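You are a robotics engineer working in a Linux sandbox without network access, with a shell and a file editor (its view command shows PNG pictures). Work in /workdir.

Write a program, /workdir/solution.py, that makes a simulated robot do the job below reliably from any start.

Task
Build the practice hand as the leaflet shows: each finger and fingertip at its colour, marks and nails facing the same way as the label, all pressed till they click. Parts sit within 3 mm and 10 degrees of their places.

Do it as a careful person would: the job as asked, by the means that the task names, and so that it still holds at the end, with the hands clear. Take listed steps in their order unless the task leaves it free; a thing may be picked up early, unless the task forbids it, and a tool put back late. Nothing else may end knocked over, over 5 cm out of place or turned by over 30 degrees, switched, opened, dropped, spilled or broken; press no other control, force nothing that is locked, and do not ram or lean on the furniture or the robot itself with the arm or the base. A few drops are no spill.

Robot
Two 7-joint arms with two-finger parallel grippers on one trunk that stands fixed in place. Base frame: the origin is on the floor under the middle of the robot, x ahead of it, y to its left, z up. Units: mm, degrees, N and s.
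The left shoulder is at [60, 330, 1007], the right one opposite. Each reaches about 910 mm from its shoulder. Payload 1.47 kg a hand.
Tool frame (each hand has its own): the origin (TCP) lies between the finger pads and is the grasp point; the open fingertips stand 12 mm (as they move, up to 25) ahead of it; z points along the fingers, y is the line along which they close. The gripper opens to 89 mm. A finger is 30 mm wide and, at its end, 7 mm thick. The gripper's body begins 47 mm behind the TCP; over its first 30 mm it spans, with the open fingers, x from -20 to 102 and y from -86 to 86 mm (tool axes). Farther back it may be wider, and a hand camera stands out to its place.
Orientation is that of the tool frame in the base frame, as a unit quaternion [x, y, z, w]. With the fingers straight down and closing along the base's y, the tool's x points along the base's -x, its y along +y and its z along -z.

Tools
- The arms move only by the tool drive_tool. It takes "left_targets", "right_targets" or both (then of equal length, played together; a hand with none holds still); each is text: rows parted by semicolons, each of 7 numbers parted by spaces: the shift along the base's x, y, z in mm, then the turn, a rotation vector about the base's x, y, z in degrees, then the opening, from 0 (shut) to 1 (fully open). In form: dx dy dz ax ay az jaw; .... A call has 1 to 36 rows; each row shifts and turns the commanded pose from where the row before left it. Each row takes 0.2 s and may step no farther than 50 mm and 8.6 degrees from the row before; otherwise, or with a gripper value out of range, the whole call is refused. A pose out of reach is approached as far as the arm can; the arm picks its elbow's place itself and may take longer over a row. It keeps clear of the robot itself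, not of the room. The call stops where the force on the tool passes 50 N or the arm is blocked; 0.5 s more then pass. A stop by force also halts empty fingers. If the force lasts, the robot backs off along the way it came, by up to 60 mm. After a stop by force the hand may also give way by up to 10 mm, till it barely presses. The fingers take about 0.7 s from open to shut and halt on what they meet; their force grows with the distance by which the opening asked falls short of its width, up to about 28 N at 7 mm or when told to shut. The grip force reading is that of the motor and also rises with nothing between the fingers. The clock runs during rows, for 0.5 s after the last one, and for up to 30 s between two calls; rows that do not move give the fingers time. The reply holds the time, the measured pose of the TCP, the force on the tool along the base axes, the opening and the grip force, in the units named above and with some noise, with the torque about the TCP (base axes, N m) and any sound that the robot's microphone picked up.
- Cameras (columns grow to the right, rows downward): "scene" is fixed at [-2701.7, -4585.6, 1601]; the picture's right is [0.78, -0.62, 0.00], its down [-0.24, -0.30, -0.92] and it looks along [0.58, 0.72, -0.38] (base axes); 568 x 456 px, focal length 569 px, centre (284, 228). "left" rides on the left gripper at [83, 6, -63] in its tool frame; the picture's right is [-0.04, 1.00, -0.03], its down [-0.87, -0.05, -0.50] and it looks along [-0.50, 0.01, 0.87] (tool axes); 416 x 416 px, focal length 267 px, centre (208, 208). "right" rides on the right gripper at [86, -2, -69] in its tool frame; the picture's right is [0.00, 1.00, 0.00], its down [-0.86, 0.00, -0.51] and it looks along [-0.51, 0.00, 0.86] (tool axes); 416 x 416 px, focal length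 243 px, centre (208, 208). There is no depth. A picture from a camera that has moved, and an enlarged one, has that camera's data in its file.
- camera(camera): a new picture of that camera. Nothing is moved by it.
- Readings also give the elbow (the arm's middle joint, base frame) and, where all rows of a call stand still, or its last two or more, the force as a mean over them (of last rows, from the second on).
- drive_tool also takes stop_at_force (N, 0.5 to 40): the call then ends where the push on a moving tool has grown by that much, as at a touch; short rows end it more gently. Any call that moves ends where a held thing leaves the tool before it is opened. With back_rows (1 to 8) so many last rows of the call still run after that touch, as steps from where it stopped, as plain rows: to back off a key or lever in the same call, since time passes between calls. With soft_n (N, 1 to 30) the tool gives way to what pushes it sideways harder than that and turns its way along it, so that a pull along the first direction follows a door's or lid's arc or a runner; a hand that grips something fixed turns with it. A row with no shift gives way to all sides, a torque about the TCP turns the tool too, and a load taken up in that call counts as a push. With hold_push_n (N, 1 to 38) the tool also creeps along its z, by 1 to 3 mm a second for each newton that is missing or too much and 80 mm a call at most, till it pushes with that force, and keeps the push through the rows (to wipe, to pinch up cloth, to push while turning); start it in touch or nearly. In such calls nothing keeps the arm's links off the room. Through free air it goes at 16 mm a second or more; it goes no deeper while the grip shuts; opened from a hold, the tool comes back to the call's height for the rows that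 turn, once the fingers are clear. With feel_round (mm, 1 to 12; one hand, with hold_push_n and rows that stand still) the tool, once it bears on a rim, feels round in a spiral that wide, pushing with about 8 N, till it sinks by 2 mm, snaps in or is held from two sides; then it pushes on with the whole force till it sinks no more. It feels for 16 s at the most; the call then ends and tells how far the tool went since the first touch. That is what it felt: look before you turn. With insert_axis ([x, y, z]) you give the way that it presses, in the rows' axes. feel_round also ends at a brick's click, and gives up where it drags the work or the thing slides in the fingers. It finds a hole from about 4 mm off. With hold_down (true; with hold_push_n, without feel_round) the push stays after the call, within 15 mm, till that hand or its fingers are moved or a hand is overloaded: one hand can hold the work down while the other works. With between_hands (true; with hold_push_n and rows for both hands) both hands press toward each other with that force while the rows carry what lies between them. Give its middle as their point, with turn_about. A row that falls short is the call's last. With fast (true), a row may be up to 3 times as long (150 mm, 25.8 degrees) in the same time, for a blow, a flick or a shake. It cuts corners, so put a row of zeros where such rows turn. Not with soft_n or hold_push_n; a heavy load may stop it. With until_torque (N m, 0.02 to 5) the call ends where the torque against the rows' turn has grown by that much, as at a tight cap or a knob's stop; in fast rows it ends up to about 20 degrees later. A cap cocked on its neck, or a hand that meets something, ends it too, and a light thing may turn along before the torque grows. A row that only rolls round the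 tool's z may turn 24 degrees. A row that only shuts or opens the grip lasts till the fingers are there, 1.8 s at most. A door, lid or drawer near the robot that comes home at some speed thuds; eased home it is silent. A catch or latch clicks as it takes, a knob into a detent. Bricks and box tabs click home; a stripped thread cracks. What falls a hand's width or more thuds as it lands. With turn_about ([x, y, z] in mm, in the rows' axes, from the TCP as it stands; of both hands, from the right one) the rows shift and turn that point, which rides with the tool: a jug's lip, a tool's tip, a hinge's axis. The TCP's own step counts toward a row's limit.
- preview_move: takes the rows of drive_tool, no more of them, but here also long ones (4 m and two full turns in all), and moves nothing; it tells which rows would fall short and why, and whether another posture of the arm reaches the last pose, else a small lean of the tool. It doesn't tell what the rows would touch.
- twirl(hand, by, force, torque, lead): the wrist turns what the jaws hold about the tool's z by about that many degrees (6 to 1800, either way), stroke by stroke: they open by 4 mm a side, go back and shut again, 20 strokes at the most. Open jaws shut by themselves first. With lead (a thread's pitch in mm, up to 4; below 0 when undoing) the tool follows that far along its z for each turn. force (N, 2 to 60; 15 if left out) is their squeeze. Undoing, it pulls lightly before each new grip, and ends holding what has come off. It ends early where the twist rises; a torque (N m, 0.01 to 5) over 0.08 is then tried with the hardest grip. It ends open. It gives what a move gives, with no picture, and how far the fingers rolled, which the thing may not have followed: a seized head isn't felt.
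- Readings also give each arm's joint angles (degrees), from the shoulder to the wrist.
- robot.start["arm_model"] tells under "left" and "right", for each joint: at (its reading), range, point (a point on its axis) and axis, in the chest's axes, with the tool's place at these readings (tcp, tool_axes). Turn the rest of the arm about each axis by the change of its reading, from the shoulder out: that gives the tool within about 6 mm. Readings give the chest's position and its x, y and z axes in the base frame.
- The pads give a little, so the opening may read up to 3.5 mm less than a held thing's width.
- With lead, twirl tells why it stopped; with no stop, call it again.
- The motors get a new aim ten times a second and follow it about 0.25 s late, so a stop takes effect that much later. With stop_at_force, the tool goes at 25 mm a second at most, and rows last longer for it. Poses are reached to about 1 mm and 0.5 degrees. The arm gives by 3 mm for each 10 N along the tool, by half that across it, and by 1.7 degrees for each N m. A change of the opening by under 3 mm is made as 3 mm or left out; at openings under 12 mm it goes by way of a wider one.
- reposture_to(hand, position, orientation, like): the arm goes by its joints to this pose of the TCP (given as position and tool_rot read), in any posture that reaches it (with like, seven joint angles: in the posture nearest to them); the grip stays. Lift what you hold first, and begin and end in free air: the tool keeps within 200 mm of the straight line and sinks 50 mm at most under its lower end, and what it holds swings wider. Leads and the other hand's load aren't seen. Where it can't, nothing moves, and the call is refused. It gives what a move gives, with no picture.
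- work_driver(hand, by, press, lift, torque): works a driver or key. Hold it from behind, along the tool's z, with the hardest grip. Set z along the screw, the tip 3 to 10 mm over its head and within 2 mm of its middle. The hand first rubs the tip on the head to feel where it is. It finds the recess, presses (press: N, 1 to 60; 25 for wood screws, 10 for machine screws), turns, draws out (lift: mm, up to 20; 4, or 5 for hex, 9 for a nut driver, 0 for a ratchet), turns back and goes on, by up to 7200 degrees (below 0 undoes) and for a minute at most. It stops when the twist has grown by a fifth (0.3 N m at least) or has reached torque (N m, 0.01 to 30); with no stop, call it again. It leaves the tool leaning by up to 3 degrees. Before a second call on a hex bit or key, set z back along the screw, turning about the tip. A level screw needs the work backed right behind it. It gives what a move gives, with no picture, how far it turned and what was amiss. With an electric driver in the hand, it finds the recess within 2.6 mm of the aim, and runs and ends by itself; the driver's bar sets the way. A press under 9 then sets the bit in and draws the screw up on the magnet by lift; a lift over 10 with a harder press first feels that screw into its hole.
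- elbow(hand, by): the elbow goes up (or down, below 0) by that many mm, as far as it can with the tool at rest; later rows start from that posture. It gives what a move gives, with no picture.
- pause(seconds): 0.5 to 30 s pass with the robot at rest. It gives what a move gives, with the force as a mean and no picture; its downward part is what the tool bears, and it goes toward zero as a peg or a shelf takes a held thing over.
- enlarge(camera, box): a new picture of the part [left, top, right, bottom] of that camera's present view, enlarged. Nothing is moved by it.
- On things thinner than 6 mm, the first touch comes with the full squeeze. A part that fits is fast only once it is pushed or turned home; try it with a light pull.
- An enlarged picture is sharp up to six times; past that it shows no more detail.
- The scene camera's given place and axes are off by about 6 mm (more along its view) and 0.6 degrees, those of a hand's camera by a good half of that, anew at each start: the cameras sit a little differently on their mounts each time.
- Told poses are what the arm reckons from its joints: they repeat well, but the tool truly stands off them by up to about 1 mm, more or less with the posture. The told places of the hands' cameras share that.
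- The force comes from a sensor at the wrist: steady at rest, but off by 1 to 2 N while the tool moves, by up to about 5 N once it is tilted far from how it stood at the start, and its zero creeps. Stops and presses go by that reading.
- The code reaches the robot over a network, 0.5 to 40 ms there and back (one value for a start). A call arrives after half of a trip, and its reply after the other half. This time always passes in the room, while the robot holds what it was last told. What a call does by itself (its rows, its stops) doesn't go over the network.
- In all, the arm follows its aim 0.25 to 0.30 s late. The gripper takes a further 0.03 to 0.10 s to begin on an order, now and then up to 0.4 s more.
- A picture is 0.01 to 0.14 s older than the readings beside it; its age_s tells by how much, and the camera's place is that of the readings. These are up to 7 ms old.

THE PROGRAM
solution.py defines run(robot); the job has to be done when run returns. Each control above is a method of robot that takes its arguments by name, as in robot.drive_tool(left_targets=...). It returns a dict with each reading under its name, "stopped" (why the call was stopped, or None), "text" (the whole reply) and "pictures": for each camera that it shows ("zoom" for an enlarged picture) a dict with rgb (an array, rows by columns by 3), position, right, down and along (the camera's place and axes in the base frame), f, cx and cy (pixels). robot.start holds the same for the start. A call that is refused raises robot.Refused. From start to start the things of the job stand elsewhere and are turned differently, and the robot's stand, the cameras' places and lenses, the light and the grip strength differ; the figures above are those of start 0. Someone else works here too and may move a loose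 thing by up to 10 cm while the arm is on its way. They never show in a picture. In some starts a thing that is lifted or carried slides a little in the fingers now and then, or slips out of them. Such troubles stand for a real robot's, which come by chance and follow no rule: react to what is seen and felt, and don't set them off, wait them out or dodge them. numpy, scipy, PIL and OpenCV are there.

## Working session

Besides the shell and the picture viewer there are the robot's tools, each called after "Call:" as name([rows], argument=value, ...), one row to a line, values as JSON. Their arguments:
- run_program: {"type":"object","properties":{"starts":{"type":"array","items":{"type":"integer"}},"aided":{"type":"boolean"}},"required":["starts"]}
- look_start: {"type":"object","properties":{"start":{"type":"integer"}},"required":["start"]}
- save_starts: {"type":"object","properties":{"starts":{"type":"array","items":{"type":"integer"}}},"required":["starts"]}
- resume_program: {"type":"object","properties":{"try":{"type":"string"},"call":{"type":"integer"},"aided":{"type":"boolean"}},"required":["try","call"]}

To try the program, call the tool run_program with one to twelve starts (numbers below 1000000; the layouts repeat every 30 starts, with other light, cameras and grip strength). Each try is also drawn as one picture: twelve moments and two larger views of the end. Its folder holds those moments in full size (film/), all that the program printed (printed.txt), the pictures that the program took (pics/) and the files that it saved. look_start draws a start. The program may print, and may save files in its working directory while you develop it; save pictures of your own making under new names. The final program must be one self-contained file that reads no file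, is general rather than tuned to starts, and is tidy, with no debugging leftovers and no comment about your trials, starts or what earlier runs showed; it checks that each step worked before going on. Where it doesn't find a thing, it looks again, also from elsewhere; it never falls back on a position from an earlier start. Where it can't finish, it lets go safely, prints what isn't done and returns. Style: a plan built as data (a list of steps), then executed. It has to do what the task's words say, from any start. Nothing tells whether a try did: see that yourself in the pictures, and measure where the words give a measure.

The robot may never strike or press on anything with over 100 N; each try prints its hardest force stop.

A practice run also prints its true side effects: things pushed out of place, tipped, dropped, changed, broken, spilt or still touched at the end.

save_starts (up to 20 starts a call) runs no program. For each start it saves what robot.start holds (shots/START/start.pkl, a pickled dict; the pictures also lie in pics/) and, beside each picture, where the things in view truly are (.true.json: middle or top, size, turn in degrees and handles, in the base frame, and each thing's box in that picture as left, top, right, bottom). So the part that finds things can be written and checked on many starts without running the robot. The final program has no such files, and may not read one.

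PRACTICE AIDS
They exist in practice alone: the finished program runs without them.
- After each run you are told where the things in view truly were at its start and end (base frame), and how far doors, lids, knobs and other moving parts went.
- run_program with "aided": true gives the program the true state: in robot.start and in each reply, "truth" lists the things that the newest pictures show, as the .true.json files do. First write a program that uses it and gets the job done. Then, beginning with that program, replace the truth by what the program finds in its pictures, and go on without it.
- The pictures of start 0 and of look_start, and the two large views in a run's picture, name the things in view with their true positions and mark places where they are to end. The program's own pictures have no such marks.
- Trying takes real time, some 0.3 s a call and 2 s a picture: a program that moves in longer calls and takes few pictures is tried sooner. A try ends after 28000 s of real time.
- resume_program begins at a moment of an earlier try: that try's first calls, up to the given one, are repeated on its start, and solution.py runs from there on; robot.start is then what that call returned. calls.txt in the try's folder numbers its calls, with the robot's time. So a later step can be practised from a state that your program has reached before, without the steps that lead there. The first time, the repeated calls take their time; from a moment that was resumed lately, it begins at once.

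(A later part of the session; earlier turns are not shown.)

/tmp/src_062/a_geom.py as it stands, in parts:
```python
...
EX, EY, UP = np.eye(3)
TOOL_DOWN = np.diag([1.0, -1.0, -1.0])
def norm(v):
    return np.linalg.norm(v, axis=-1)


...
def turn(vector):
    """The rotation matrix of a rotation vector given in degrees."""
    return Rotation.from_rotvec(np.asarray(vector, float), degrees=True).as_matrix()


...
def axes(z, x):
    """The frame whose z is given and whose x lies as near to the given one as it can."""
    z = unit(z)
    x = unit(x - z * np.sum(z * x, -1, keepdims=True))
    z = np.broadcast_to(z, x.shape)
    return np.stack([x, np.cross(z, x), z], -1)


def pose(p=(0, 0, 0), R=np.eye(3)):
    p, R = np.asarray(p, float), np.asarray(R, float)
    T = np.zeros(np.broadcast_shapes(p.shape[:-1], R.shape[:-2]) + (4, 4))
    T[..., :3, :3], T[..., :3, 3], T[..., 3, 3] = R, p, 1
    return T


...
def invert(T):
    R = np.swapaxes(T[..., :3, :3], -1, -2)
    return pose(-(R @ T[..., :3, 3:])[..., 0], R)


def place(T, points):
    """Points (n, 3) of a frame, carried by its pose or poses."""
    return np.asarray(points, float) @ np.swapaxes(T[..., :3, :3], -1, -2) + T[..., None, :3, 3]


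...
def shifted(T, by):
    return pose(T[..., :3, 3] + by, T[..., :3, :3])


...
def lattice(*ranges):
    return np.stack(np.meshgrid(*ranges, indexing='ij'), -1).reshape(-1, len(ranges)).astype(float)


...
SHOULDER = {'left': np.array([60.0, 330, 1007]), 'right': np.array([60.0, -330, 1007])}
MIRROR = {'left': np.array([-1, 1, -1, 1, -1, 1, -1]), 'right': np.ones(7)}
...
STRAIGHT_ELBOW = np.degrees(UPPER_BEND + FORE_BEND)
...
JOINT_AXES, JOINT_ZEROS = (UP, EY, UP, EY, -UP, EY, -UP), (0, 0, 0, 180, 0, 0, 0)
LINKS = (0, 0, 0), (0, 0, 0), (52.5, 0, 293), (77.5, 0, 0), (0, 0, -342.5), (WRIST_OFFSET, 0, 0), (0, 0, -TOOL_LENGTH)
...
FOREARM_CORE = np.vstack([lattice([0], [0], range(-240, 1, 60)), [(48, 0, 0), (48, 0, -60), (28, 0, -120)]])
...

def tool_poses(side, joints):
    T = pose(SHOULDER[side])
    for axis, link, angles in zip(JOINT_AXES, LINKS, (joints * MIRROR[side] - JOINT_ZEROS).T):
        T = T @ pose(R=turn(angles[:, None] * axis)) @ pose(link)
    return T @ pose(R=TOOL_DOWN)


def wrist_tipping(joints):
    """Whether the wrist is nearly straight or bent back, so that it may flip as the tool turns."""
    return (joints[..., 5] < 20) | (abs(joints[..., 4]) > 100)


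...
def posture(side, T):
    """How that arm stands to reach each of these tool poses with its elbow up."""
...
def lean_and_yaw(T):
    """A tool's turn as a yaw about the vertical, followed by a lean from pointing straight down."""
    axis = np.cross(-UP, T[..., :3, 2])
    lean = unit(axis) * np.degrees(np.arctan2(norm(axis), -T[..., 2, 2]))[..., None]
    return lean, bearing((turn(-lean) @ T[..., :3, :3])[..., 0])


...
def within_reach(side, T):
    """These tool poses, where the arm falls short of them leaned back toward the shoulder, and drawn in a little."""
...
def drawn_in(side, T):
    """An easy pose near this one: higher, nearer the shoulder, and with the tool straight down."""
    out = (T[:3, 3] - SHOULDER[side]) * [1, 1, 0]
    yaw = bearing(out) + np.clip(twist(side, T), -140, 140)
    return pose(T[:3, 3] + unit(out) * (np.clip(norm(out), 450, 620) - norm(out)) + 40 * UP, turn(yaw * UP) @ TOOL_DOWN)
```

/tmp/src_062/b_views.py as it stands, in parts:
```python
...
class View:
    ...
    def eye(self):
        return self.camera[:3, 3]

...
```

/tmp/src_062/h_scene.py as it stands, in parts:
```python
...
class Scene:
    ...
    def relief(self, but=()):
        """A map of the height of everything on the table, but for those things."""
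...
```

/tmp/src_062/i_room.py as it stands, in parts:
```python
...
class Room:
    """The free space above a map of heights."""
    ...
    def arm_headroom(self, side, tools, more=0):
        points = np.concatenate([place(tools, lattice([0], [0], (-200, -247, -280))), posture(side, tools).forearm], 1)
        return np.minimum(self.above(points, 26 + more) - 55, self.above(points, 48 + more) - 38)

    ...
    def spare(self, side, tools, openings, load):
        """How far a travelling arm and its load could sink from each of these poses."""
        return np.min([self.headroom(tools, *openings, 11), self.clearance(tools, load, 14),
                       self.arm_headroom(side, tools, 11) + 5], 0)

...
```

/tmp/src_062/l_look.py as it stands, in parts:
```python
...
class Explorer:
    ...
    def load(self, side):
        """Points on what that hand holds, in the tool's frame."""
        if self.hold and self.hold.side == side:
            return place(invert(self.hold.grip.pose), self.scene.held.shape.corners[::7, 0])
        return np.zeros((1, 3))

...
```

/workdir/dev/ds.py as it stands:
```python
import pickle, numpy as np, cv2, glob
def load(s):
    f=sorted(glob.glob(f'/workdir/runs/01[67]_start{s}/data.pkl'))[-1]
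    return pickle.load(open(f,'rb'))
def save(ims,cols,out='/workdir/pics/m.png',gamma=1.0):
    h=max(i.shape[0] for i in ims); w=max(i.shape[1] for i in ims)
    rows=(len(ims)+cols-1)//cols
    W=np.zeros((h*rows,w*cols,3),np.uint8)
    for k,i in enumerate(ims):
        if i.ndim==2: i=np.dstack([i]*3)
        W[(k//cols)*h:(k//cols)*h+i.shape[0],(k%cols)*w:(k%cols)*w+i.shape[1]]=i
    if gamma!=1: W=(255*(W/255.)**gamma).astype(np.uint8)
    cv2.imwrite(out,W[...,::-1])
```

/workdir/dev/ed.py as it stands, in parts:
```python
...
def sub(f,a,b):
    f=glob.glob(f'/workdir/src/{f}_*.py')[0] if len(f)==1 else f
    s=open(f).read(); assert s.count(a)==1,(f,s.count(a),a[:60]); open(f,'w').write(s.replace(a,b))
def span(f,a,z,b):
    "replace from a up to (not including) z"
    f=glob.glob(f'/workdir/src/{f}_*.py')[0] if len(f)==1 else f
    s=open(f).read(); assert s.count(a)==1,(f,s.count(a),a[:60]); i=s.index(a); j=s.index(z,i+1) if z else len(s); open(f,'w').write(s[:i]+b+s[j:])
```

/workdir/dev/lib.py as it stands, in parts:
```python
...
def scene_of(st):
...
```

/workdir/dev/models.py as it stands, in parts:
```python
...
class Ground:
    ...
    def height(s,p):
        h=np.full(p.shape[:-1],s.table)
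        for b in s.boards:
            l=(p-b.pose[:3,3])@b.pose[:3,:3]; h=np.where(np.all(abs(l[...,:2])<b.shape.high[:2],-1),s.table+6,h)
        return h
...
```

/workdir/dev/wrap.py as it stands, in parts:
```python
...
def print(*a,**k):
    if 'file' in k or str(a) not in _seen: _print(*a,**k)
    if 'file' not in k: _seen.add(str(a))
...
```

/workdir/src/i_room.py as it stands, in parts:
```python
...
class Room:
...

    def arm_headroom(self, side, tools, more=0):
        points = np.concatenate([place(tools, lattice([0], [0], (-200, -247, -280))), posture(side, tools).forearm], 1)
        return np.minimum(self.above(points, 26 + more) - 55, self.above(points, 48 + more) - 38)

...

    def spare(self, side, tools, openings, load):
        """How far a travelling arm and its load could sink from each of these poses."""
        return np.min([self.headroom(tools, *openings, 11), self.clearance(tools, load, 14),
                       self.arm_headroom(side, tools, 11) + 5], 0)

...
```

```bash
cd /workdir; cat src/m_build.py
```

```text
# ---------------------------------------------------------------- taking, inserting and pressing

TRIES = 36


class Builder(Explorer):
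    """Carries out the steps of the job."""

    def __init__(self, robot):
        super().__init__(robot)
        self.tried, self.dead_ends = [], 0

    def carry_out(self, step, *arguments):
        """Does a step of the plan, anew after each setback."""
        for _ in range(3):
            try:
                return getattr(self, step)(*arguments)
            except Setback as setback:
                print(f'{in_words([step])}: {setback}')
                self.recover()
        raise Lost('there were too many setbacks')

    def fit_part(self, name):
        """Brings a part to its place and presses it home, coming back from setbacks."""
        part = self.scene.due = self.scene.things[name]
        self.tried = []
        for _ in range(TRIES):
            try:
                if self.hold:
                    self.deliver(self.scene.held)
                else:
                    self.take(part)
                self.tried.append(self.goal)
            except Setback as setback:
                print(f'{name}: {setback}')
                self.tried.append(self.goal)
                self.recover()
            if part.fitted:
                return
        raise Lost(f'the {name} would not go home')

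    def recover(self):
        """Gets the busy hand clear, and finds what has left its grip."""
        if not self.busy:
            return
        side, tool = self.busy, self.arms.tool(self.busy)
        self.arms.shift(side, 20 * UP, 5, stop_at_force=15)
        self.unwind(Room(self.scene.relief()))
        try:
            self.check_hold()
        except Setback:
            part, self.scene.held, self.hold = self.scene.held, None, None
            self.hunt(part, tool[:3, 3])

    def take(self, part):
        """Grips the part and lifts it. One that sits at its place already is pressed, and if that is silent, tried with a pull."""
        arms, scene = self.arms, self.scene
        if part.pose is None:
            self.hunt(part, part.home[:3, 3])
        if part.kind == 'palm' and not part.upright:
            for thing in part.base, part:
                self.hunt(thing, thing.middle)
        side, grip, room = self.line_up(part)
        T = part.pose @ grip.pose
        arms.set_jaw(side, room.widest(T, grip.width))
        tare = arms.weight(side)
        self.lower_round(side, T, grip, room)
        if not 0.6 * grip.width < arms.set_jaw(side, 0) < grip.width + 6:
            arms.set_jaw(side, room.widest(T, grip.width))
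            raise Setback('the grip missed it')
        scene.held, self.hold = part, Hold(side, Grip(invert(part.pose) @ arms.tool(side), arms.opening(side)))
        self.measure(self.look_at_load(), sag=0.6)
        self.hold.slack = 8 if part.lying else 1
        if np.all(np.less(apart(part.pose, part.home), (part.depth / 3, 10))):
            if self.press(arms.clicks) or arms.shift(side, 15 * UP, 4, stop_at_force=14):
                part.fitted = True
                return self.let_go(part.home)
        elif not (self.lever_out(Route(scene, part), tare) if levering_ways(scene, part) else self.comes_free(7, tare)):
            self.let_go(arms.tool(side) @ invert(self.hold.grip.pose))
            self.review(part.middle)
            raise Setback('it sticks in the rack')
        arms.shift(side, 30 * UP, 8)
        self.check_hold()

    def comes_free(self, lift, tare):
        """Lifts the held part so far. If something heavy hangs on it, puts it back and tells so."""
        arms, side = self.arms, self.hold.side
        arms.shift(side, lift * UP, 3, still=3, stop_at_force=14)
        if self.scene.held.round and arms.weight(side) > tare + 2.4:
            arms.shift(side, -lift * UP, 2, stop_at_force=8)
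            return False
        return True

    def lever_out(self, route, tare):
        """Tips the held finger out of its slot while a push keeps the rack down, and rights it. Tells whether it came out."""
        arms, hold, side = self.arms, self.hold, self.hold.side
        way = route.levering[route.lever_costs(side, hold.grip.pose[None], grace=2).argmin()]

        def tip(way, forces):
            for (A, B), force in zip(pairwise(way), forces):
                arms.slide(side, B @ invert(A) @ arms.tool(side), 1.5, hold_push_n=force, insert_axis=DOWNWARD)
            arms.bear_down(side, 2, soft=2)

        tip(way, np.clip(42 * way[1:, 2, 2], 17, 24))
        if arms.opening(side) > hold.grip.width + 1.5 or not self.comes_free(4, tare):
            tip(way[::-1], [6] * len(way))
            return False
        way[:, :3, 3] = way[-1, :3, 3] + 8 * UP
        arms.drive(side, [T for A, B in pairwise([arms.tool(side), *way[::-1] @ hold.grip.pose]) for T in glide(side, A, B, 5)])
        self.check_hold()
        hold.slack = 8
        self.measure(self.look_at_load())
        return True

    def line_up(self, part):
        """Hovers over the part till a fresh look bears out the chosen grip."""
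        arms, scene, sightings, least = self.arms, self.scene, 0, CONFIRMED
        for _ in range(7):
            route = Route(scene, part, self.tried)
            if not route.exists():
                self.make_way(part)
                raise Setback('there was no room to take it')
            side, grip = route.first_grip({side: arms.tool(side) for side in SIDES})
            T = part.pose @ grip.pose
            top = place(part.pose, part.hull)[:, 2].max() - point(T, 25 * UP)[2]
            hover = within_reach(side, shifted(T, (top + 20 + part.shape.radius / 2) * UP))
            there = side == self.busy and max(apart(arms.tool(side), hover)) < 25
            if not (there and sightings):
                self.travel(side, hover, route.room.widest(hover, grip.width, 40))
            if sightings > (0 if there else 2):
                arms.slide(side, hover, 5, stop_at_force=6)
                return side, grip, route.room
            sightings += 1
            if not scene.confirm(part, [self.look(side, around(part.middle, part.shape.radius + 22))], least):
                sightings, least = 0, least / 2
                self.review(part.middle)
                self.hunt(part, part.middle)
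        raise Setback('it does not keep still')

    def lower_round(self, side, T, grip, room):
        """Lowers the open pads round a part. Where they are to end just over the ground, they feel for it."""
        arms = self.arms
        gap = room.headroom(T, grip.width, grip.width + 5) + (finger_reach(arms.jaw[side]) - finger_reach(grip.width)) * T[2, 2]
        touch = self.feel_down(side, T, beyond=gap + 2.5 if gap < 4 else 0)
        if touch is not None and touch + gap > 4:
            arms.shift(side, 20 * UP, 5)
            self.review(T[:3, 3])
            self.goal = T
            raise Setback('the pads met something on their way down')
        arms.slide(side, T if touch is None else shifted(T, (touch + gap) * UP), 2, still=1)

    def feel_down(self, side, T, beyond, slow=6):
        """Lowers the tool to that pose and so far beyond. Tells how high over the pose it touched, if it did."""
        arms, start = self.arms, self.arms.commanded(side)
        heights = np.minimum([30, slow, -beyond], start[2, 3] - T[2, 3])
        stops = [start, *shifted(T, heights[:, None] * UP)]
        way = [P for A, B, step in zip(stops, stops[1:], (5, 5, 1.5)) for P in glide(side, A, B, step)]
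        if arms.drive(side, way, stop_at_force=3.5):
            return arms.tool(side)[2, 3] - T[2, 3]

    def look_at_load(self, *more):
        side = self.hold.side
        return self.look(side, np.vstack([place(self.arms.tool(side), self.load(side) * 1.2), *more]))

    def measure(self, view, sag=4):
        """Notes how the held part sits in the pads. One view hardly tells a sag from a shift, so the likely sag is given."""
        scene, hold, expected = self.scene, self.hold, view.load[0].pose
        pivot = point(expected, point(hold.grip.pose, 12 * UP) * UP)
        swung = pose(pivot, turn(np.r_[-130:-20:10, 30:140:10][:, None] * view.tool[:3, 1])) @ shifted(expected, -pivot)
        covers, askew = scene.covers(scene.held, [view]), 8 if scene.held.round else 1.5
        T, score = scene.settle(scene.held, expected, [view], covers, (sag, hold.slack, 1, 8, askew, 4),
                                axes(view.tool[:3, 1], UP), trust=0.025, rivals=swung)
        if score > (0.12 if max(apart(T, expected)) < 12 else 0.25) + min(agreement(scene.held, expected, [view], covers), 0):
            hold.grip, view.load[0].pose = replace(hold.grip, pose=invert(T) @ view.tool), T

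    def deliver(self, part):
        """Takes the held part to its next stop."""
        scene, clicks = self.scene, self.arms.clicks
        kind, stop = Route(scene, part, self.tried).next_stop(self.hold.side, self.hold.grip)
        if kind is None:
            return self.lay_aside()
        if kind in ('start', 'spot'):
            return self.set_down(stop)
        base = part.base if kind == 'home' else scene.things[kind]
        seat = invert(base.pose) @ stop
        self.insert(base, seat, force=10 if kind == 'home' else 6)
        if kind != 'home':
            self.let_go(base.pose @ seat)
            return scene.confirm(part, self.look_around(part.middle, part.shape.radius + 30, 2))
        clicked = self.press(clicks)
        self.let_go(part.home)
        part.fitted = clicked
        if not clicked:
            raise Setback('it did not click')

    def set_down(self, stop):
        """Lays the held part down at that pose."""
        side, planned = self.hold.side, self.hold.grip.pose
        self.travel(side, shifted(stop @ planned, 30 * UP))
        self.measure(self.look_at_load())
        if max(apart(planned, self.hold.grip.pose)) > 8:
            raise Setback('it has shifted in the grip')
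        for _ in range(2):
            touch = self.feel_down(side, stop @ self.hold.grip.pose, beyond=8, slow=10) or 0
            self.check_hold()
            if touch < 4:
                break
        if touch > 12:
            self.scene.note_litter(stop[:3, 3])
            raise Setback('its place is taken')
        self.let_go(stop)

    def lay_aside(self):
        """Lets the held part down onto a free spot, however it sits in the pads."""
        scene, side, room = self.scene, self.hold.side, Room(self.scene.relief())
        spots = np.array(free_spots(scene, room, 30) or [np.append(scene.held.middle[:2], scene.table)])
        heights = max(finger_reach(0), self.load(side)[:, 2].max()) * UP
        tools = spun(range(0, 360, 30), spots[:, None] + heights).reshape(-1, 4, 4) @ pose(R=TOOL_DOWN)
        clear = np.min([room.headroom(tools, 0, self.hold.grip.width + 16, 3) + 6, room.arm_headroom(side, tools),
                        posture(side, shifted(tools, 60 * UP)).ease()], 0)
        roll = abs(twist(side, tools) - twist(side, self.arms.tool(side)))
        T = tools[np.argmin(100 * np.maximum(-clear, 0) + np.arange(len(tools)) + roll / 3)]
        self.travel(side, shifted(T, 60 * UP))
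        if (self.feel_down(side, T, beyond=25, slow=30) or 0) > 30:
            scene.note_litter(T[:3, 3])
            raise Setback('its place is taken')
        self.let_go(self.arms.tool(side) @ invert(self.hold.grip.pose))

    def insert(self, base, seat, force):
        """Puts the held part into a seat on the base, with no more than that force."""
        arms, scene, hold, part = self.arms, self.scene, self.hold, self.scene.held
        side, clicks = hold.side, arms.clicks
        # Held by its wrist, the palm fills most of the camera's view.
        blind = part.kind == 'palm' and not part.upright

        def tool_at(height, spin=0):
            return shifted(base.pose @ seat @ spun(spin) @ hold.grip.pose, height * UP)

        def look_at_base():
            views, whole = [self.look(side, around(point(base.pose, seat[:3, 3]), 110))], scene.whole(base)
            glimpsed = blind and agreement(whole, whole.pose, views, scene.covers(whole, views)) > FAINT
            return views[0], scene.confirm(whole, views, CONFIRMED - 0.05) or glimpsed

        planned = tool_at(0)
        self.travel(side, tool_at(part.depth + (60 if part.round else 20)))
        afar, seen = look_at_base()
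        if blind and (not seen or max(apart(planned, tool_at(0))) > 6):
            self.set_down(part.pose)
            raise Setback(f'the {base.name} is not where it was')
        if not seen and not self.look_for(scene.whole(base), base.middle):
            self.lay_aside()
            self.hunt(scene.whole(base), base.middle)
        if not self.hold or max(apart(planned, tool_at(0))) > 8:
            raise Setback(f'the {base.name} has moved')
        self.travel(side, tool_at(part.depth + 14))
        near = self.look_at_load(around(point(base.pose, seat[:3, 3]), 30 if part.round else 65))
        self.measure(near)
        if not blind:
            scene.refine(base, [near, afar])
        if max(apart(planned, tool_at(0))) > 10:
            raise Setback('it has shifted in the grip')
        spin = (0, 0, 5, -5)[hold.misses % 4]
        arms.slide(side, tool_at(part.depth + 5, spin), 3, stop_at_force=6)
        self.feel_down(side, tool_at(0, spin), beyond=2, slow=30)
        inside = np.clip(arms.tool(side)[2, 3] - (3 if part.round else 9),
                         tool_at(min(0.72 * part.depth, 10))[2, 3], tool_at(part.depth)[2, 3])
        if arms.tool(side)[2, 3] < tool_at(0.55 * part.depth)[2, 3] or self.ease_in(inside, force):
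            return
        arms.drive(side, hold_push_n=force, feel_round=4, insert_axis=DOWNWARD)
        sunk = self.ease_in(inside, force)
        look_at_base()
        if arms.clicks == clicks and (not sunk or norm((arms.tool(side) - tool_at(0))[:2, 3]) > 5 + hold.slack / 2):
            hold.misses += 1
            arms.shift(side, part.depth * UP, 3)
            raise Setback('it would not go in')

    def ease_in(self, height, force):
        """Pushes down and gives way sideways. Tells whether the tool gets below that height."""
        self.check_hold()
        self.arms.bear_down(self.hold.side, force, soft=1)
        self.check_hold()
        return self.arms.tool(self.hold.side)[2, 3] < height

    def press(self, clicks):
        """Presses harder and harder till the part clicks, or slides in the pads. Tells whether it has clicked."""
        arms, side = self.arms, self.hold.side
        lowest = (self.scene.held.home @ self.hold.grip.pose)[2, 3] - 4
        for force in (16, 25, 32, 38):
            self.check_hold()
            if arms.clicks == clicks and arms.tool(side)[2, 3] > lowest:
                arms.bear_down(side, force, soft=2)
        return arms.clicks > clicks

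    def let_go(self, T):
        """Leaves the held part at that pose, and draws the hand clear of it."""
        arms, scene, part, side = self.arms, self.scene, self.scene.held, self.hold.side
        tool = arms.tool(side)
        arms.set_jaw(side, Room(scene.relief()).widest(tool, self.hold.grip.width))
        part.pose, scene.held, self.hold = T, None, None
        top = place(T, part.hull)[:, 2].max() - point(tool, 25 * UP)[2]
        arms.shift(side, (top + 15) * UP if part.round else -50 * tool[:3, 2], 10, still=1)

    def push(self, stroke):
        """Pushes a thing along the table, and looks how far it went."""
        arms, scene, side, thing, before = self.arms, self.scene, stroke.side, stroke.thing, stroke.thing.middle
        self.travel(side, shifted(stroke.start, 35 * UP), opening=0)
        touch = self.feel_down(side, stroke.start, beyond=0)
        if touch is None or touch < 3:
            # The arm gives under the load, so a second go makes up for what the first fell short.
            for _ in range(2):
                if arms.slide(side, shifted(stroke.end, (0 if touch is None else touch + 1) * UP), 2.5, stop_at_force=22):
                    break
            scene.put(thing, shifted(thing.pose, stroke.by + (arms.tool(side) - stroke.end)[:3, 3] * [1, 1, 0]))
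            arms.shift(side, -18 * unit(stroke.by), 4, stop_at_force=10)
        arms.shift(side, 30 * UP, 5, stop_at_force=10)
        self.hunt(scene.whole(thing), thing.middle)
        thing.pushed_by += thing.middle - before

    def make_way(self, part):
        """Where no grip takes the part home: looks afresh, then picks up a neighbour or pushes something to a better place."""
        scene = self.scene
        self.review(part.middle)
        self.hunt(part, part.middle)
        route = Route(scene, part)
        if route.exists() or part is not scene.due:
            return
        if np.isinf(route.put[1]).all() and self.draw_stand_near(spare_reach(scene) + 15):
            return
        if neighbour := hindering_neighbour(scene):
            return self.take(neighbour)
        pushes = loosening_pushes(scene, part)
        strokes = sorted(islice(push_strokes(scene, pushes), 30), key=lambda stroke: max(stroke.rise, 10.5))
        if strokes:
            helpful = (stroke for stroke in strokes if opens_route(scene, {stroke.thing: shifted(stroke.thing.pose, stroke.by)}))
            return self.push(next(helpful, strokes[0]))
        self.dead_ends += 1
        if self.dead_ends > 3:
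            raise Lost(f'the {part.name} can be neither gripped nor pushed free')

    def shift_stand(self, fault):
        """Pushes the stand as long as that lessens the fault, which is given as a function of shifts. Tells how often it did."""
        stand = self.scene.things['stand']
        for count in range(5):
            shifts = np.vstack([np.zeros(3), free_shifts(self.scene, stand, 44)])
            faults = fault(shifts)
            pushes = [(stand, shifts[k]) for k in np.argsort(faults + norm(shifts) / 4) if faults[k] < faults[0] - 7]
            if not (stroke := next(push_strokes(self.scene, pushes), None)):
                break
            self.push(stroke)
        return count

    def draw_stand_near(self, least_spare=5):
        """Pushes the stand toward the robot: a little for ease, and further only to have that much reach to spare."""
        scene, stand = self.scene, self.scene.things['stand']

        def fault(shifts):
            spare, too_far = spare_reach(scene, shifts), norm(stand.pushed_by + shifts) - FARTHEST_PUSH
            inland = scene.inland[cells(stand.middle + shifts)] - FOOT_RADIUS
            return np.maximum([15 - spare, 6 * (least_spare - spare), 2 * too_far, 2 * (20 - inland)], 0).sum(0)

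        return self.shift_stand(fault)

    def put_stand_back(self):
        stand = self.scene.things['stand']
        if norm(stand.pushed_by) > FARTHEST_PUSH + 7:
            self.shift_stand(lambda shifts: 1.5 * np.maximum(norm(stand.pushed_by + shifts) - FARTHEST_PUSH, 0))

    def inspect(self):
        """Looks at the finished hand from three sides."""
        scene = self.scene
        hand = scene.whole(scene.things['stand'])
        views = self.look_around(hand.middle, 130, 3, tilt=45)
        scene.confirm(hand, views)
        for part in scene.members(hand)[1:]:
            T, score = scene.settle(part, part.home, views, scene.covers(part, views), trust=0.05)
            distance, angle = apart(T, part.home)
            # A finger's ends hardly show between palm and tip, so its tip tells where it sits.
            if score < FAINT or angle > 60 or distance > 4 and part.kind != 'finger':
                print(f'The {part.name} clicked, but it does not look right in its place.')

    def withdraw(self):
        """Puts down what is still held, and takes the hands clear."""
        for _ in range(3):
            with suppress(Setback, Lost):
                if self.hold:
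                    self.lay_aside()
        if self.busy:
            with suppress(Setback, Lost):
                self.travel(self.busy, PARKED[self.busy])


# ---------------------------------------------------------------- the job

ORDER = ('teal', 'yellow', 'red', 'pink', 'purple')
PLAN = [
    ('survey',),
    ('find_parts',),
    ('draw_stand_near',),
    ('fit_part', 'palm'),
    *(('fit_part', f'{colour} finger') for colour in ORDER),
    *(('fit_part', f'{colour} tip') for colour in ORDER),
    ('put_stand_back',),
    ('inspect',),
]


def in_words(step):
    return ' '.join(step).replace('_', ' ')


def run(robot):
    """Works through the plan. Whatever ends it, the hands let go and get clear."""
    builder = Builder(robot)
    for number, step in enumerate(PLAN):
        try:
            builder.carry_out(*step)
        except Exception as trouble:
            print(f'Stopped: {trouble}. Not done:', ', '.join(map(in_words, PLAN[number:])))
            break
    else:
        print('All steps are done.')
    builder.withdraw()
```

```bash
cd /workdir; cat dev/wrap.py; cat dev/lib.py; cat dev/mk_unw.py; cat dev/rs.sh dev/lg.sh dev/mk.sh dev/ed.py
```

```text
# ================= DEV WRAPPER
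import pickle, time, traceback, os, resource
_print=print; _seen=set()
def print(*a,**k):
    if 'file' in k or str(a) not in _seen: _print(*a,**k)
    if 'file' not in k: _seen.add(str(a))
np.set_printoptions(precision=1,suppress=True,linewidth=200)
Arms.force=lambda s,side: np.array(s.reading[side+'_wrist_force'])
_L=open('log.txt','w'); _TR=open('trace.txt','w'); _B=[None]; _N=[0,0]
def log(*a): print('%5.0f c%d'%(_B[0].arms.reading['t'],_N[1]),*a,file=_L,flush=True)
def _p(T): return 'None' if T is None else '%s z%s yaw%.0f'%(T[:3,3],(T[:3,2]*100).round().astype(int),bearing(T[:3,0]))
def _d(A,B): D=invert(A)@B; return 'd%s r%s'%(D[:3,3],rotvec(D[:3,:3]))
def _wrap(cls,name,after=None,before=None):
    f=getattr(cls,name)
    def g(self,*a,**k):
        b=before(self,*a,**k) if before else None
        r=f(self,*a,**k)
        if after: after(self,r,b,*a,**k)
        return r
    g.__name__=name; setattr(cls,name,g)
class _Count:
    def __init__(s,r): s.r=r; s.start=r.start; s.Refused=r.Refused
    def __getattr__(s,n):
        def g(**k):
            try: r=getattr(s.r,n)(**k)
            except s.Refused as e: log('   REFUSED',n,str(e)[:200],np.round(k.get('like',0))); raise
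            _N[1]+=1
            h=[l for l in r['text'].splitlines() if 'heard' in l or 'reach' in l]
            if h: log('   !',str(h)[:200])
            if n in('drive_tool','reposture_to'):
                sd='left' if 'left_targets' in k or k.get('hand')=='left' else 'right'
                print(_N[1],n[:5],sd,r[sd+'_position'],np.round(r[sd+'_joint angles']).astype(int),r[sd+'_wrist_force'],r[sd+'_opening'],file=_TR,flush=True)
            if n=='reposture_to' and _N[1]>8: log('   REPOSTURE',np.round(k['like']).astype(int),'got',np.round(r[sd+'_joint angles']).astype(int),r[sd+'_position'],r['stopped'] or '')
            if n=='enlarge': _T.clear(); _T.update({t['name']:t for t in (r.get('truth') or []) if isinstance(t,dict) and 'name' in t})
            if n=='drive_tool' and r['stopped'] and k.get('stop_at_force')!=3.5: log('   STOP',k.get('stop_at_force'),r['stopped'][:150])
            return r
        return g
_T={}
_TN={'rack':'pink parts board','stand':'practice hand stand','palm':'plastic palm','red finger':'plastic thumb','yellow finger':'plastic index finger','teal finger':'plastic long finger','purple finger':'plastic ring finger','pink finger':'plastic little finger',**{c+' tip':c+' fingertip' for c in COLOURS}}
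def _err(th,T):
    t=_T.get(_TN.get(th.name))
    try: return '' if t is None or T is None or th.kind=='stand' else 'err%s'%(point(T,th.shape.middle)-t['centre']).round().astype(int)
    except Exception: return ''
def _init(self,r,b,robot): _B[0]=self; self.arms.robot=_Count(robot)
_wrap(Explorer,'__init__',_init)
def _state():
    B=_B[0]; S=B.scene
    return dict(table=S.table,things={n:(t.pose,t.fitted) for n,t in S.things.items()},held=S.held and S.held.name,hold=B.hold and (B.hold.side,B.hold.grip.pose,B.hold.grip.width),
        clutter=S.clutter.astype(np.int16),litter=cv2.imencode('.png',np.maximum(S.litter,S.brushes).astype(np.uint8))[1],inland=(S.inland[0,0],S.inland[100,0],S.inland[0,100]),white=B.white,correction=B.arms.correction,mount=B.arms.mount,busy=B.busy,call=_N[1],jaw=B.arms.jaw,
        lens={s:(v.f,v.centre) for s,v in B.arms.lens.items()})
def _pic(self,v,b,*a):
    _N[0]+=1; v.n=_N[0]
    d=dict(side=v.side,tool=v.tool,opening=v.opening,pic=dict(rgb=v.rgb,f=v.f,cx=v.centre[0]+.5,cy=v.centre[1]+.5,position=v.told[:3,3],along=v.told[:3,2],right=v.told[:3,0]))
    d['truth']=dict(_T)
    if _B[0].scene: d['state']=_state()
    pickle.dump(d,open('v%03d.pkl'%v.n,'wb'))
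_wrap(Arms,'picture',_pic)
_wrap(Scene,'accept',lambda s,r,b,th,T,q,l: log('  see v%d'%_N[0],th.name,'%.2f'%q,'' if r else 'REJECTED',_d(b,T) if b is not None and T is not None else _p(T),_err(th,T)),lambda s,th,T,q,l: th.pose)
_wrap(Scene,'settle',lambda s,r,b,th,T,*a,**k: th is s.held and log('  inhand v%d %.2f'%(_N[0],r[1]),_d(T,r[0]),_err(th,r[0])))
_wrap(Scene,'refine',lambda s,r,b,base,v: log('  refine',base.name,_d(b,base.pose)),lambda s,base,v: base.pose)
def _lean(T): return 'lean %.0f'%norm(lean_and_yaw(T)[0])
_wrap(Route,'first_grip',lambda s,r,b,*a: log(' grip',r[0],'w%.0f'%r[1].width,_lean(s.stops[0]@r[1].pose),'twist %.0f'%twist(r[0],s.stops[0]@r[1].pose),'padend',point(r[1].pose,25*UP),'total %.1f'%(s.take[0]+s.onward).min()))
_wrap(Route,'next_stop',lambda s,r,b,side,g,*a: log(' next',r[0],_p(r[1]),_lean(r[1]@g.pose),'twist %.0f'%twist(side,r[1]@g.pose),'cam','low' if (r[1]@g.pose)[2,0]<0 else 'high'))
_wrap(Builder,'feel_down',lambda s,r,b,side,T,**k: log('  feel',None if r is None else round(r,1),k,'off',(s.arms.tool(side)-T)[:3,3],'F',s.arms.force(side)))
_wrap(Arms,'set_jaw',lambda s,r,b,side,o: log('  jaw %.0f -> %.1f'%(o,r),'F',s.force(side)))
_wrap(Arms,'drive',lambda s,r,b,side,*a,**k: ('hold_push_n' in k or r and 'stop_at_force' not in k) and log('  push',k.get('hold_push_n'),r or '','moved',(s.tool(side)-b)[:3,3],'%.1fdeg'%apart(b,s.tool(side))[1],'F',s.force(side),'op',s.opening(side)),lambda s,side,*a,**k: s.tool(side))
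_wrap(Explorer,'unwinding',lambda s,r,b,*a: r[1]<=0 and log('   UNWIND spare %.0f'%r[1],s.arms.tool(s.busy)[:3,3]))
_wrap(Explorer,'hunt',None,lambda s,th,c: log(' HUNT',th.name,c))
_wrap(Builder,'fit_part',lambda s,r,b,n: log('DONE',n),lambda s,n: (log('PART',n),pickle.dump(_state(),open('s_%s.pkl'%n.replace(' ','_'),'wb'))))
_wrap(Builder,'push',lambda s,r,b,k: log(' PUSHED',k.thing.name,k.by,k.thing.middle-b),lambda s,k: k.thing.middle)
_wrap(Setback,'__init__',lambda s,r,b,m: log('SETBACK',m))
_co=Builder.carry_out
def _co2(s,*a):
    try: return _co(s,*a)
    except Lost: raise
    except Exception: print(traceback.format_exc()[-900:]); raise
Builder.carry_out=_co2
_run=run
def run(robot):
    t=time.time()
    try: _run(robot)
    except Exception: print(traceback.format_exc()[-900:])
    print('real %.0fs cpu %.0fs %.0fMB'%(time.time()-t,time.process_time(),resource.getrusage(0).ru_maxrss/1e3))
import glob, sys, pickle, time, os
sys.path.insert(0,'/workdir/dev')
_src=''.join(open(f).read() for f in sorted(glob.glob('/workdir/src/*.py')))
open(f'/tmp/cat_{os.getpid()}.py','w').write(_src)
exec(compile(_src,f'/tmp/cat_{os.getpid()}.py','exec'))
from ds import load, save
np.set_printoptions(precision=2,suppress=True,linewidth=170)
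STARTS=list(range(10))+list(range(40,50))
def mkviews(d):
    out=[]
    for p in d['pics']:
        v=View(p['pic'],p['side'],p['tool'],p['opening']); v.name=p['name']; out.append(v)
    return out
def prep(s,cal=True):
    d=load(s); V=mkviews(d); z=d['truth']['practice hand stand']['foot_top_z'][0]
    Z=[v for v in V if v.name!='start' and (v.name!='wide' or s>=10)]
    W={sd:table_colour([v for v in Z if v.side==sd and not v.name.startswith('close')],z) for sd in SIDES}
    W0={sd:table_colour([v for v in V if v.side==sd and v.name=='wide'],z) for sd in SIDES}
    if cal:
        c,z=pickle.load(open('/workdir/dev/cal.pkl','rb'))[s]
        for v in V: v.camera=v.told@c[v.side]
    for v in V[2:]: classified(v,(W if v in Z else W0)[v.side],z)
    return d['truth'],V[2:],z
PAL=np.array([(255,0,0),(255,220,0),(0,200,180),(150,0,255),(255,0,200),(255,255,200),(0,90,255),(0,200,0),(0,0,0),(0,0,0),(0,0,0),(70,70,70),(0,0,0)],float)
def shares(v): return (v.share/255@PAL[:v.share.shape[2]]).clip(0,255).astype(np.uint8)
def fingers(o): return boxes_shape(finger_boxes(o))
FAR=np.full((416,416),1e5)
def draw(view,items,scale=2,crop=None,gamma=0.75):
    im=cv2.resize((255*(view.rgb/255)**gamma).astype(np.uint8),None,fx=scale,fy=scale,interpolation=cv2.INTER_CUBIC); pts=[]
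    for sh,T in items:
        o=outline(view,sh,T,FAR,3000)
        for p in o.at: im[int((p[1]+.5)*scale),int((p[0]+.5)*scale)]=(0,255,0); 
        pts.append(o.at)
    if crop:
        pts=np.concatenate(pts)
        if len(pts)<5: return np.zeros((crop,crop,3),np.uint8)
        c=(pts.min(0)+pts.max(0))/2*scale; c=np.clip(c,crop/2,416*scale-crop/2).astype(int)-crop//2
        im=im[c[1]:c[1]+crop,c[0]:c[0]+crop]
    return im
TN={'leaflet':'practice hand leaflet','rack':'pink parts board','stand':'practice hand stand','palm':'plastic palm','palm board':'grey parts board','red finger':'plastic thumb','yellow finger':'plastic index finger','teal finger':'plastic long finger','purple finger':'plastic ring finger','pink finger':'plastic little finger',**{c+' tip':c+' fingertip' for c in COLOURS}}
TRUTHS=pickle.load(open('/workdir/dev/truths.pkl','rb'))
def truth(s): return TRUTHS[s%30 if s%30<10 else s%30+30]
def inst(s): return pickle.load(open(f'/workdir/dev/inst_{s%30 if s%30<10 else s%30+30}.pkl','rb'))
def wide(s):
    f=sorted(glob.glob(f'/workdir/runs/01[79]_start{s}/data.pkl'))[-1]
    V=[v for v in mkviews(pickle.load(open(f,'rb'))) if v.name=='wide']
    cf=f'/tmp/cal_{s}.pkl'
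    for sd in SIDES:
        own=[v for v in V if v.side==sd]; W=table_colour(own,760)
        for v in own: classified(v,W,760)
    if not os.path.exists(cf): r=calibrate(V,760); pickle.dump(r,open(cf,'wb'))
    c,z=pickle.load(open(cf,'rb'))
    for v in V: v.camera=v.told@c[v.side]
    return V,z
def show_relief(S):
    h=S.relief()-S.table
    im=cv2.applyColorMap((np.sqrt(h.clip(0,280)/280)*255).astype(np.uint8),cv2.COLORMAP_TURBO)[...,::-1].copy()
    im[abs(S.inland)<1.5]=255
    return cv2.resize(im[::-1,::-1],None,fx=.5,fy=.5,interpolation=cv2.INTER_AREA)
def rundir(r):
    return sorted(glob.glob(f'/workdir/runs/{r}*'))[-1] if '_' in r else sorted(glob.glob(f'/workdir/runs/*_start{r}'))[-1]
def scene_of(st):
    S=Scene(st['table'])
    for n,(T,f) in st['things'].items():
        if n in S.things: S.things[n].pose,S.things[n].fitted=T,f
    S.held=st['held'] and S.things[st['held']]; S.clutter=st['clutter'].astype(np.float32)
    if 'litter' in st: S.litter=cv2.imdecode(st['litter'],0).astype(np.float32)
    a,b,c=st['inland']; g=lattice(*map(range,(ZONE[1]-ZONE[0]).astype(int))).reshape(*(ZONE[1]-ZONE[0]).astype(int),2)
    S.inland=(a+g[...,0]*(b-a)/100+g[...,1]*(c-a)/100).astype(np.float32)
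    return S
def getv(r,n):
    d=pickle.load(open(f'{rundir(r)}/v{n:03d}.pkl','rb')); st=d.get('state')
    if st is None: st=pickle.load(open(f'{rundir(r)}/v009.pkl','rb'))['state']
    v=classified(View(d['pic'],d['side'],d['tool'],d['opening'],st['correction'][d['side']]),st['white'][d['side']],st['table']); v.n=n
    S=scene_of(st); v.st=st
    if st['hold']: v.load=[replace(S.held,pose=v.tool@invert(st['hold'][1]))]
    return v,S
def sheet_of(r,ns,cols=4,scale=1,over=True):
    ims=[]
    for n in ns:
        v,S=getv(r,n)
        im=draw(v,[(t.shape,t.pose) for t in S.known()+v.load if v.glimpses(t.middle,t.shape.radius)] if over else [],scale)
        cv2.putText(im,str(n),(4,18),0,.6,(255,255,0),2); ims.append(im)
    save(ims,cols)
def _d(A,B):
    D=invert(A)@B
    with np.printoptions(precision=1): return 'd%s r%s'%(D[:3,3],rotvec(D[:3,:3]))
exec(open('/workdir/dev/lib.py').read())
import re
cases=[]
for d in sorted(glob.glob('runs/05[68]*')+glob.glob('runs/06[2-9]*')):
    try: L=open(d+'/log.txt').read().splitlines(); TR={int(l.split()[0]):l for l in open(d+'/trace.txt')}
    except: continue
    get=lambda c,k: np.array(re.findall(r'\[([^\]]*)\]',TR[c])[k].replace(',',' ').split(),float)
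    for i,l in enumerate(L):
        m=re.search(r'inhand v(\d+)',l)
        if m: v=int(m[1])
        m=re.search(r'c(\d+)\s+next (\w+)',l)
        if m and 'REPOSTURE' in L[i+1]:
            c=int(m[1]); side=TR[c].split()[2]; k=i+1
            while 'REPOSTURE' in L[k+1]: k+=1
            e=int(re.search(r'c(\d+)',L[k])[1])
            cases.append((f'/workdir/{d}/v{v:03d}.pkl',side,get(c,1),max(get(q,0)[2] for q in range(c,e+1))))
pickle.dump(cases,open('/workdir/dev/unw.pkl','wb')); print(len(cases))
#!/bin/bash
# rs.sh run "first part" "more parts"...
r=$1; shift; f="/workdir/runs/$r/s_${1// /_}.pkl"; l=""; for p in "$@"; do l="$l'$p',"; done
cat > /tmp/x_res.py <<F


def run(robot):
    B=restore(robot,'$f')
    try:
        for p in [$l]: B.fit_part(p)
    except Exception: print(traceback.format_exc()[-900:])
    B.review(B.scene.things['rack'].middle)
F
/workdir/dev/mk.sh /workdir/dev/res.py /tmp/x_res.py
#!/bin/bash
# lg.sh run part
d=$(ls -d /workdir/runs/*$1 | tail -1)
sed -n "/PART $2/,/DONE $2/p" $d/log.txt | grep -v "jaw [1-9]" | sed 's/; the commanded pose.*measured one//; s/stopped in row [0-9]* ([a-z]* hand): //; s/{.beyond[^}]*}//; s/  */ /g; s/\[ /[/g' | awk '{k=$3 $4 $5 $7; if($3=="grip" && k==p) next; if($3=="grip") p=k; if($3=="next") p=""; print}' | cut -d' ' -f2- | cut -c1-170
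#!/bin/bash
cd /workdir; cat src/*.py dev/wrap.py "$@" > solution.py; python3 -m pyflakes solution.py 2>/dev/null | head; python3 -c "import ast;ast.parse(open('/workdir/solution.py').read())"
import glob
def sub(f,a,b):
    f=glob.glob(f'/workdir/src/{f}_*.py')[0] if len(f)==1 else f
    s=open(f).read(); assert s.count(a)==1,(f,s.count(a),a[:60]); open(f,'w').write(s.replace(a,b))
def span(f,a,z,b):
    "replace from a up to (not including) z"
    f=glob.glob(f'/workdir/src/{f}_*.py')[0] if len(f)==1 else f
    s=open(f).read(); assert s.count(a)==1,(f,s.count(a),a[:60]); i=s.index(a); j=s.index(z,i+1) if z else len(s); open(f,'w').write(s[:i]+b+s[j:])
```

```bash
cd /workdir; export OMP_NUM_THREADS=1; cat > /tmp/t_u2.py <<'F'
exec(open('/workdir/dev/lib.py').read())
cases=pickle.load(open('/workdir/dev/unw.pkl','rb'))
from collections import Counter
C=Counter(); devs=[]
for f,side,joints,top in cases:
    T=tool_poses(side,joints[None])[0]; u=posture(side,T).joints[0]
    d=abs(u-joints).max(); k=(d>45,d>70,bool(wrist_tipping(joints)),bool(joints[3]<STRAIGHT_ELBOW)); C[tuple(map(int,k))]+=1
    if len(devs)<45: devs.append(1); print(side[0],(joints*MIRROR[side]).astype(int),(u*MIRROR[side]).astype(int),int(d),'lean %.0f'%norm(lean_and_yaw(T)[0]),'z %.0f'%T[2,3])
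print(len(cases),C)
F
python3 /tmp/t_u2.py
```

```text
r [ 10  55  39  93  49 -29 -58] [  30   49    0   73  179    4 -168] 130 lean 53 z 830
r [-41  58  50  92  24  25 -95] [  -5   45    0   87   74   47 -118] 50 lean 53 z 829
r [ 77  71 -70 124   5  16  88] [ 13  29   0 116 -86  57 141] 91 lean 61 z 823
r [ 17  38 -28 141 -12 -58  31] [  -6   18    0  130  175   29 -166] 197 lean 60 z 828
l [ 120  -61 -130   62  -47   56   10] [-33  50   0  64   4  47 -12] 153 lean 19 z 871
r [ 68  51 -47 100 -33  49 117] [ 31  39   0  96 -66  69 132] 47 lean 59 z 832
r [ -29   50   58  116   48   24 -122] [  19   31    0  112   85   54 -137] 58 lean 60 z 824
r [  -3   15   14  139  143   37 -166] [  11   14    0  139  142   39 -162] 14 lean 61 z 822
r [ -27    9   17  150  108   50 -158] [ -10    8    0  150  108   52 -157] 17 lean 61 z 818
l [ -26   21   27  130  134   28 -162] [   0   18    0  131  132   34 -153] 27 lean 58 z 823
l [ -28   22   28  130  132   29 -162] [   0   19    0  131  130   36 -153] 28 lean 59 z 819
l [  46   37  -40  114 -106   22  151] [  11   29    0  116 -112   39  142] 40 lean 60 z 823
r [ 60  48 -61  90  34  66  78] [ 15  30   0  91 -11  59 105] 61 lean 10 z 873
l [  75  -71 -120   96  -44    7  -30] [ -55   42    0   91   89   31 -117] 133 lean 54 z 833
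r [  17   48   50  106 -109   76  129] [ 56  35   0 105 -87  49 132] 50 lean 59 z 829
r [-68 -51 105 139 -42  14 121] [ 41  16   0 133 -88  54 144] 109 lean 59 z 832
r [ -63   28   52  126   72   13 -118] [ -16   18    0  124   89   31 -123] 52 lean 46 z 837
r [ 71  68 -75 122 -39 -16 109] [  10   28    0  115 -113   36  140] 75 lean 60 z 836
r [-26  46  56 122   4  -3 -72] [  27   27    0  112   91   25 -131] 87 lean 46 z 833
r [ 56  49 -58  89  44  67  78] [ 14  32   0  91   0  55 103] 58 lean 0 z 850
l [ -28   23  -24  128  102   55 -142] [ -50   21    0  127   98   47 -143] 24 lean 58 z 826
r [  19   17  -12  136  138   42 -157] [   7   16    0  135  138   39 -159] 12 lean 63 z 829
r [   1   20   14  127  104   32 -141] [  14   19    0  127  105   35 -139] 14 lean 54 z 830
l [ 14  79 -78 111 -38 -35 107] [ -40   35    0  103 -133   24  146] 95 lean 60 z 827
r [ 62  22 -56 131 -69  18 118] [  9  13   0 129 -83  33 124] 56 lean 45 z 851
l [ -34   42  -15   94  127   26 -130] [ -46   41    0   91  127   19 -139] 15 lean 60 z 840
r [  30   21  -35  131  170   30 -150] [  -6   17    0  130  176   28 -167] 36 lean 61 z 836
r [ 53  57 -53  97 -19  58 114] [ 13  41   0  93 -59  78 135] 53 lean 60 z 832
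r [ 71  65 -74 122 -38 -10  99] [  10   27    0  115 -108   39  129] 74 lean 61 z 844
r [  52   50  -21   82  133    5 -105] [  31   49    0   73  179    3 -168] 63 lean 54 z 830
l [  92  -49 -126  143  -17  -36  -41] [ -29   17    0  132  133   34 -153] 150 lean 59 z 830
r [ -81   59   62  114   20   35 -110] [ -28   34    0  108   73   65 -138] 62 lean 61 z 819
r [ -82   62   66  113    8   34 -101] [ -27   33    0  107   71   63 -136] 66 lean 58 z 832
r [  -7   34   36  110   78    1 -106] [  22   29    0  106  101   16 -117] 36 lean 45 z 842
l [ 24  29 -46  83  21  77   4] [-10  22   0  83   0  74  16] 46 lean 0 z 991
l [ 41  41 -35 102 -73  17 118] [ 13  35   0 100 -91  33 121] 35 lean 53 z 838
l [ 46  59 -50  88 -23  34  98] [ 11  46   0  83 -70  55 118] 50 lean 55 z 839
l [ 60  54 -57 110 -22   2  83] [ 12  35   0 102 -90  32 121] 68 lean 52 z 831
l [-28  37  37 143  16 -57 -25] [   2   15    0  131 -174   26  177] 202 lean 59 z 838
r [ -71   43   47  111   35   44 -119] [ -31   32    0  107   64   62 -134] 47 lean 53 z 822
l [ -26   21   27  130  133   28 -162] [   0   18    0  131  131   34 -153] 27 lean 58 z 822
l [  46   36  -39  115 -106   22  150] [  11   28    0  117 -112   38  141] 39 lean 59 z 820
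l [ 37  45 -38 130 -11 -46  34] [   4   27    0  115 -171   20  174] 160 lean 57 z 817
l [  80  -63 -125   99  -16    4  -50] [ -54   42    0   91   87   30 -115] 134 lean 52 z 832
r [-65 -60 105 141 -11  11  97] [ 41  16   0 133 -87  55 143] 106 lean 59 z 835
92 Counter({(1, 1, 1, 0): 27, (0, 0, 1, 0): 27, (1, 0, 0, 0): 23, (1, 0, 1, 0): 9, (1, 1, 0, 0): 5, (0, 0, 0, 0): 1})
```

```bash
cd /workdir; export OMP_NUM_THREADS=1; cat > /tmp/e1.py <<'F'
exec(open('/workdir/dev/ed.py').read())
span('a','def tool_poses(side, joints):','def wrist_tipping','''def arm_at(side, joints):
    """The tool's pose, and points along the forearm's core, for a stack of joint angles."""
    frames = [pose(SHOULDER[side])]
    for axis, link, angles in zip(JOINT_AXES, LINKS, (joints.reshape(-1, 7) * MIRROR[side] - JOINT_ZEROS).T):
        frames.append(frames[-1] @ pose(R=turn(angles[:, None] * axis)) @ pose(link))
    forearm = frames[5] @ pose(R=axes(-UP, EY * np.sign(SHOULDER[side][1])))
    return frames[7] @ pose(R=TOOL_DOWN), place(forearm, FOREARM_CORE)


''')
open('/workdir/src/a_geom.py','a').write('''

def joint_legs(side, joints, goal):
    """Joint angles, in short legs, from these into the usual posture at that pose. The TCP rises first and then keeps its height."""
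    start, end = arm_at(side, joints)[0][0], posture(side, goal).joints[0]
    share = np.linspace(0, 1, int(abs(end - joints).max() // 20) + 3)[:, None]
    legs = joints + share * (end - joints)
    line = start[:3, 3] + np.minimum(share * (1, 1, 4), 1) * (goal - start)[:3, 3]
    for _ in range(4):
        at = arm_at(side, legs[:, None] + np.eye(8, 7))[0][:, :3, 3].reshape(-1, 8, 3)
        legs += ((line - at[:, 7])[:, None] @ np.linalg.pinv(at[:, :7] - at[:, 7:]))[:, 0]
    return legs
''')
sub('i','''    def arm_headroom(self, side, tools, more=0):
        points = np.concatenate([place(tools, lattice([0], [0], (-200, -247, -280))), posture(side, tools).forearm], 1)
''','''    def arm_headroom(self, side, tools, more=0, forearm=None):
        """The same for the wrist and the forearm, which is taken to stand as usual unless it is given."""
        forearm = posture(side, tools).forearm if forearm is None else forearm
        points = np.concatenate([place(tools, lattice([0], [0], (-200, -247, -280))), forearm], 1)
''')
sub('i','def spare(self, side, tools, openings, load):','def spare(self, side, tools, openings, load, forearm=None):')
sub('i','self.arm_headroom(side, tools, 11) + 5]','self.arm_headroom(side, tools, 11, forearm) + 5]')
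F
python3 /tmp/e1.py; grep -n tool_poses src/*.py
cat > /tmp/t_u3.py <<'F'
exec(open('/workdir/dev/lib.py').read())
cases=pickle.load(open('/workdir/dev/unw.pkl','rb'))
RANGE=np.array(pickle.load(open('/workdir/shots/10/start.pkl','rb'))['arm_model']['right']['range'])
for f,side,joints,top in cases[3:6]:
    T=arm_at(side,joints)[0]; p=posture(side,T); print(side,abs(arm_at(side,p.joints)[1]-p.forearm).max())
out=[]
for f,side,joints,top in cases:
    st=pickle.load(open(f,'rb'))['state']; S=scene_of(st); room=Room(S.relief()); load=place(invert(st['hold'][1]),S.held.shape.corners[::7,0]); op=[st['hold'][2]]*2
    T=arm_at(side,joints)[0][0]; best=None
    for up in (0,30,60,100,160,260):
        legs=joint_legs(side,joints,within_reach(side,shifted(drawn_in(side,T),up*UP)))
        way=np.linspace(legs[:-1],legs[1:],4,axis=1)[:,1:]
        tools,fore=arm_at(side,way); sp=room.spare(side,tools,op,load,fore)
        r=(up,len(legs)-1,tools[:,2,3].max()-S.table,norm(np.diff(tools[:,:3,3],axis=0)).sum(),abs(np.diff(legs,axis=0)).max(),np.minimum(legs*MIRROR[side]-RANGE[:,0],RANGE[:,1]-legs*MIRROR[side]).min(),np.degrees(np.arccos(-tools[:,2,2].max())),sp.min(),room.spare(side,T[None],op,load,arm_at(side,joints)[1])[0],room.spare(side,tools,op,load).min())
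        if sp[2:].min()>10: break
    out.append([top-S.table,*r])
    if r[0]>=60 or r[4]>30 or r[7]<5 or r[6]>80: print(len(out)-1,np.array(out[-1]).astype(int))
print('old up legs top path step range lean spare spare0 spareusual'); print(np.percentile(out,[0,25,50,75,90,100],axis=0).astype(int))
F
python3 /tmp/t_u3.py
```

```text
src/l_look.py:115:        for T, leg in zip(tool_poses(side, legs), legs):
src/l_look.py:126:        tracks = [tool_poses(side, way) for way in ways]
right 2.2737367544323206e-13
left 2.2737367544323206e-13
right 2.2737367544323206e-13
4 [622   0   9 423 795  93  45  63  15  13  15]
9 [196 160   8 267 193  18  13  67 -54 -43 -54]
10 [193 260   8 364 280  21  13  74 -55 -61 -55]
13 [569   0   8 423 858  99  40  72  41  35  41]
15 [275   0   7 131  82  31  37  56  44  36  44]
18 [378   0   5 114  46  14  59  42  -4 -11  -4]
30 [329   0   8 200 275  59  38  57  40  34  40]
36 [365 100   4 211 161  21  59  50  32  42  32]
40 [220 160   8 267 193  18  13  67 -54 -37 -54]
42 [386   0   7  99  46  18  49  55 -50 -58 -50]
43 [550   0   8 437 908 103  41  77  39  27  39]
49 [377   0   7 190 256  65  36  58  28  19  28]
50 [283 100   8 217 177  18  23  66  21  34  21]
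63 [326  60   5 173  83  15  65  37  -3 -29  -3]
65 [289 160   7 268 205  15  48  61  69  38  69]
68 [676   0  10 419 811  87  35  58  20  25  20]
71 [623   0   7 352 657  89  49  61  42  34  42]
75 [357  30   8 236 291  54  46  60  24  11  24]
76 [461 100   7 306 364  67  50  60  34  44  34]
80 [673   0   8 376 934  93  40  63  24  43  34]
82 [266 100   6 200 119  16  38  59  31  33  31]
old up legs top path step range lean spare spare0 spareusual
[[ 87   0   4  98  33  11   5   2 -55 -61 -55]
 [192   0   5 107  46  14  35  48  31  25  31]
 [265   0   6 111  54  16  46  56  38  33  38]
 [365   0   7 131 110  19  58  59  43  36  43]
 [380  30   8 267 273  52  64  61  46  39  46]
 [676 260  10 437 934 103  80  77  69  44  69]]
```

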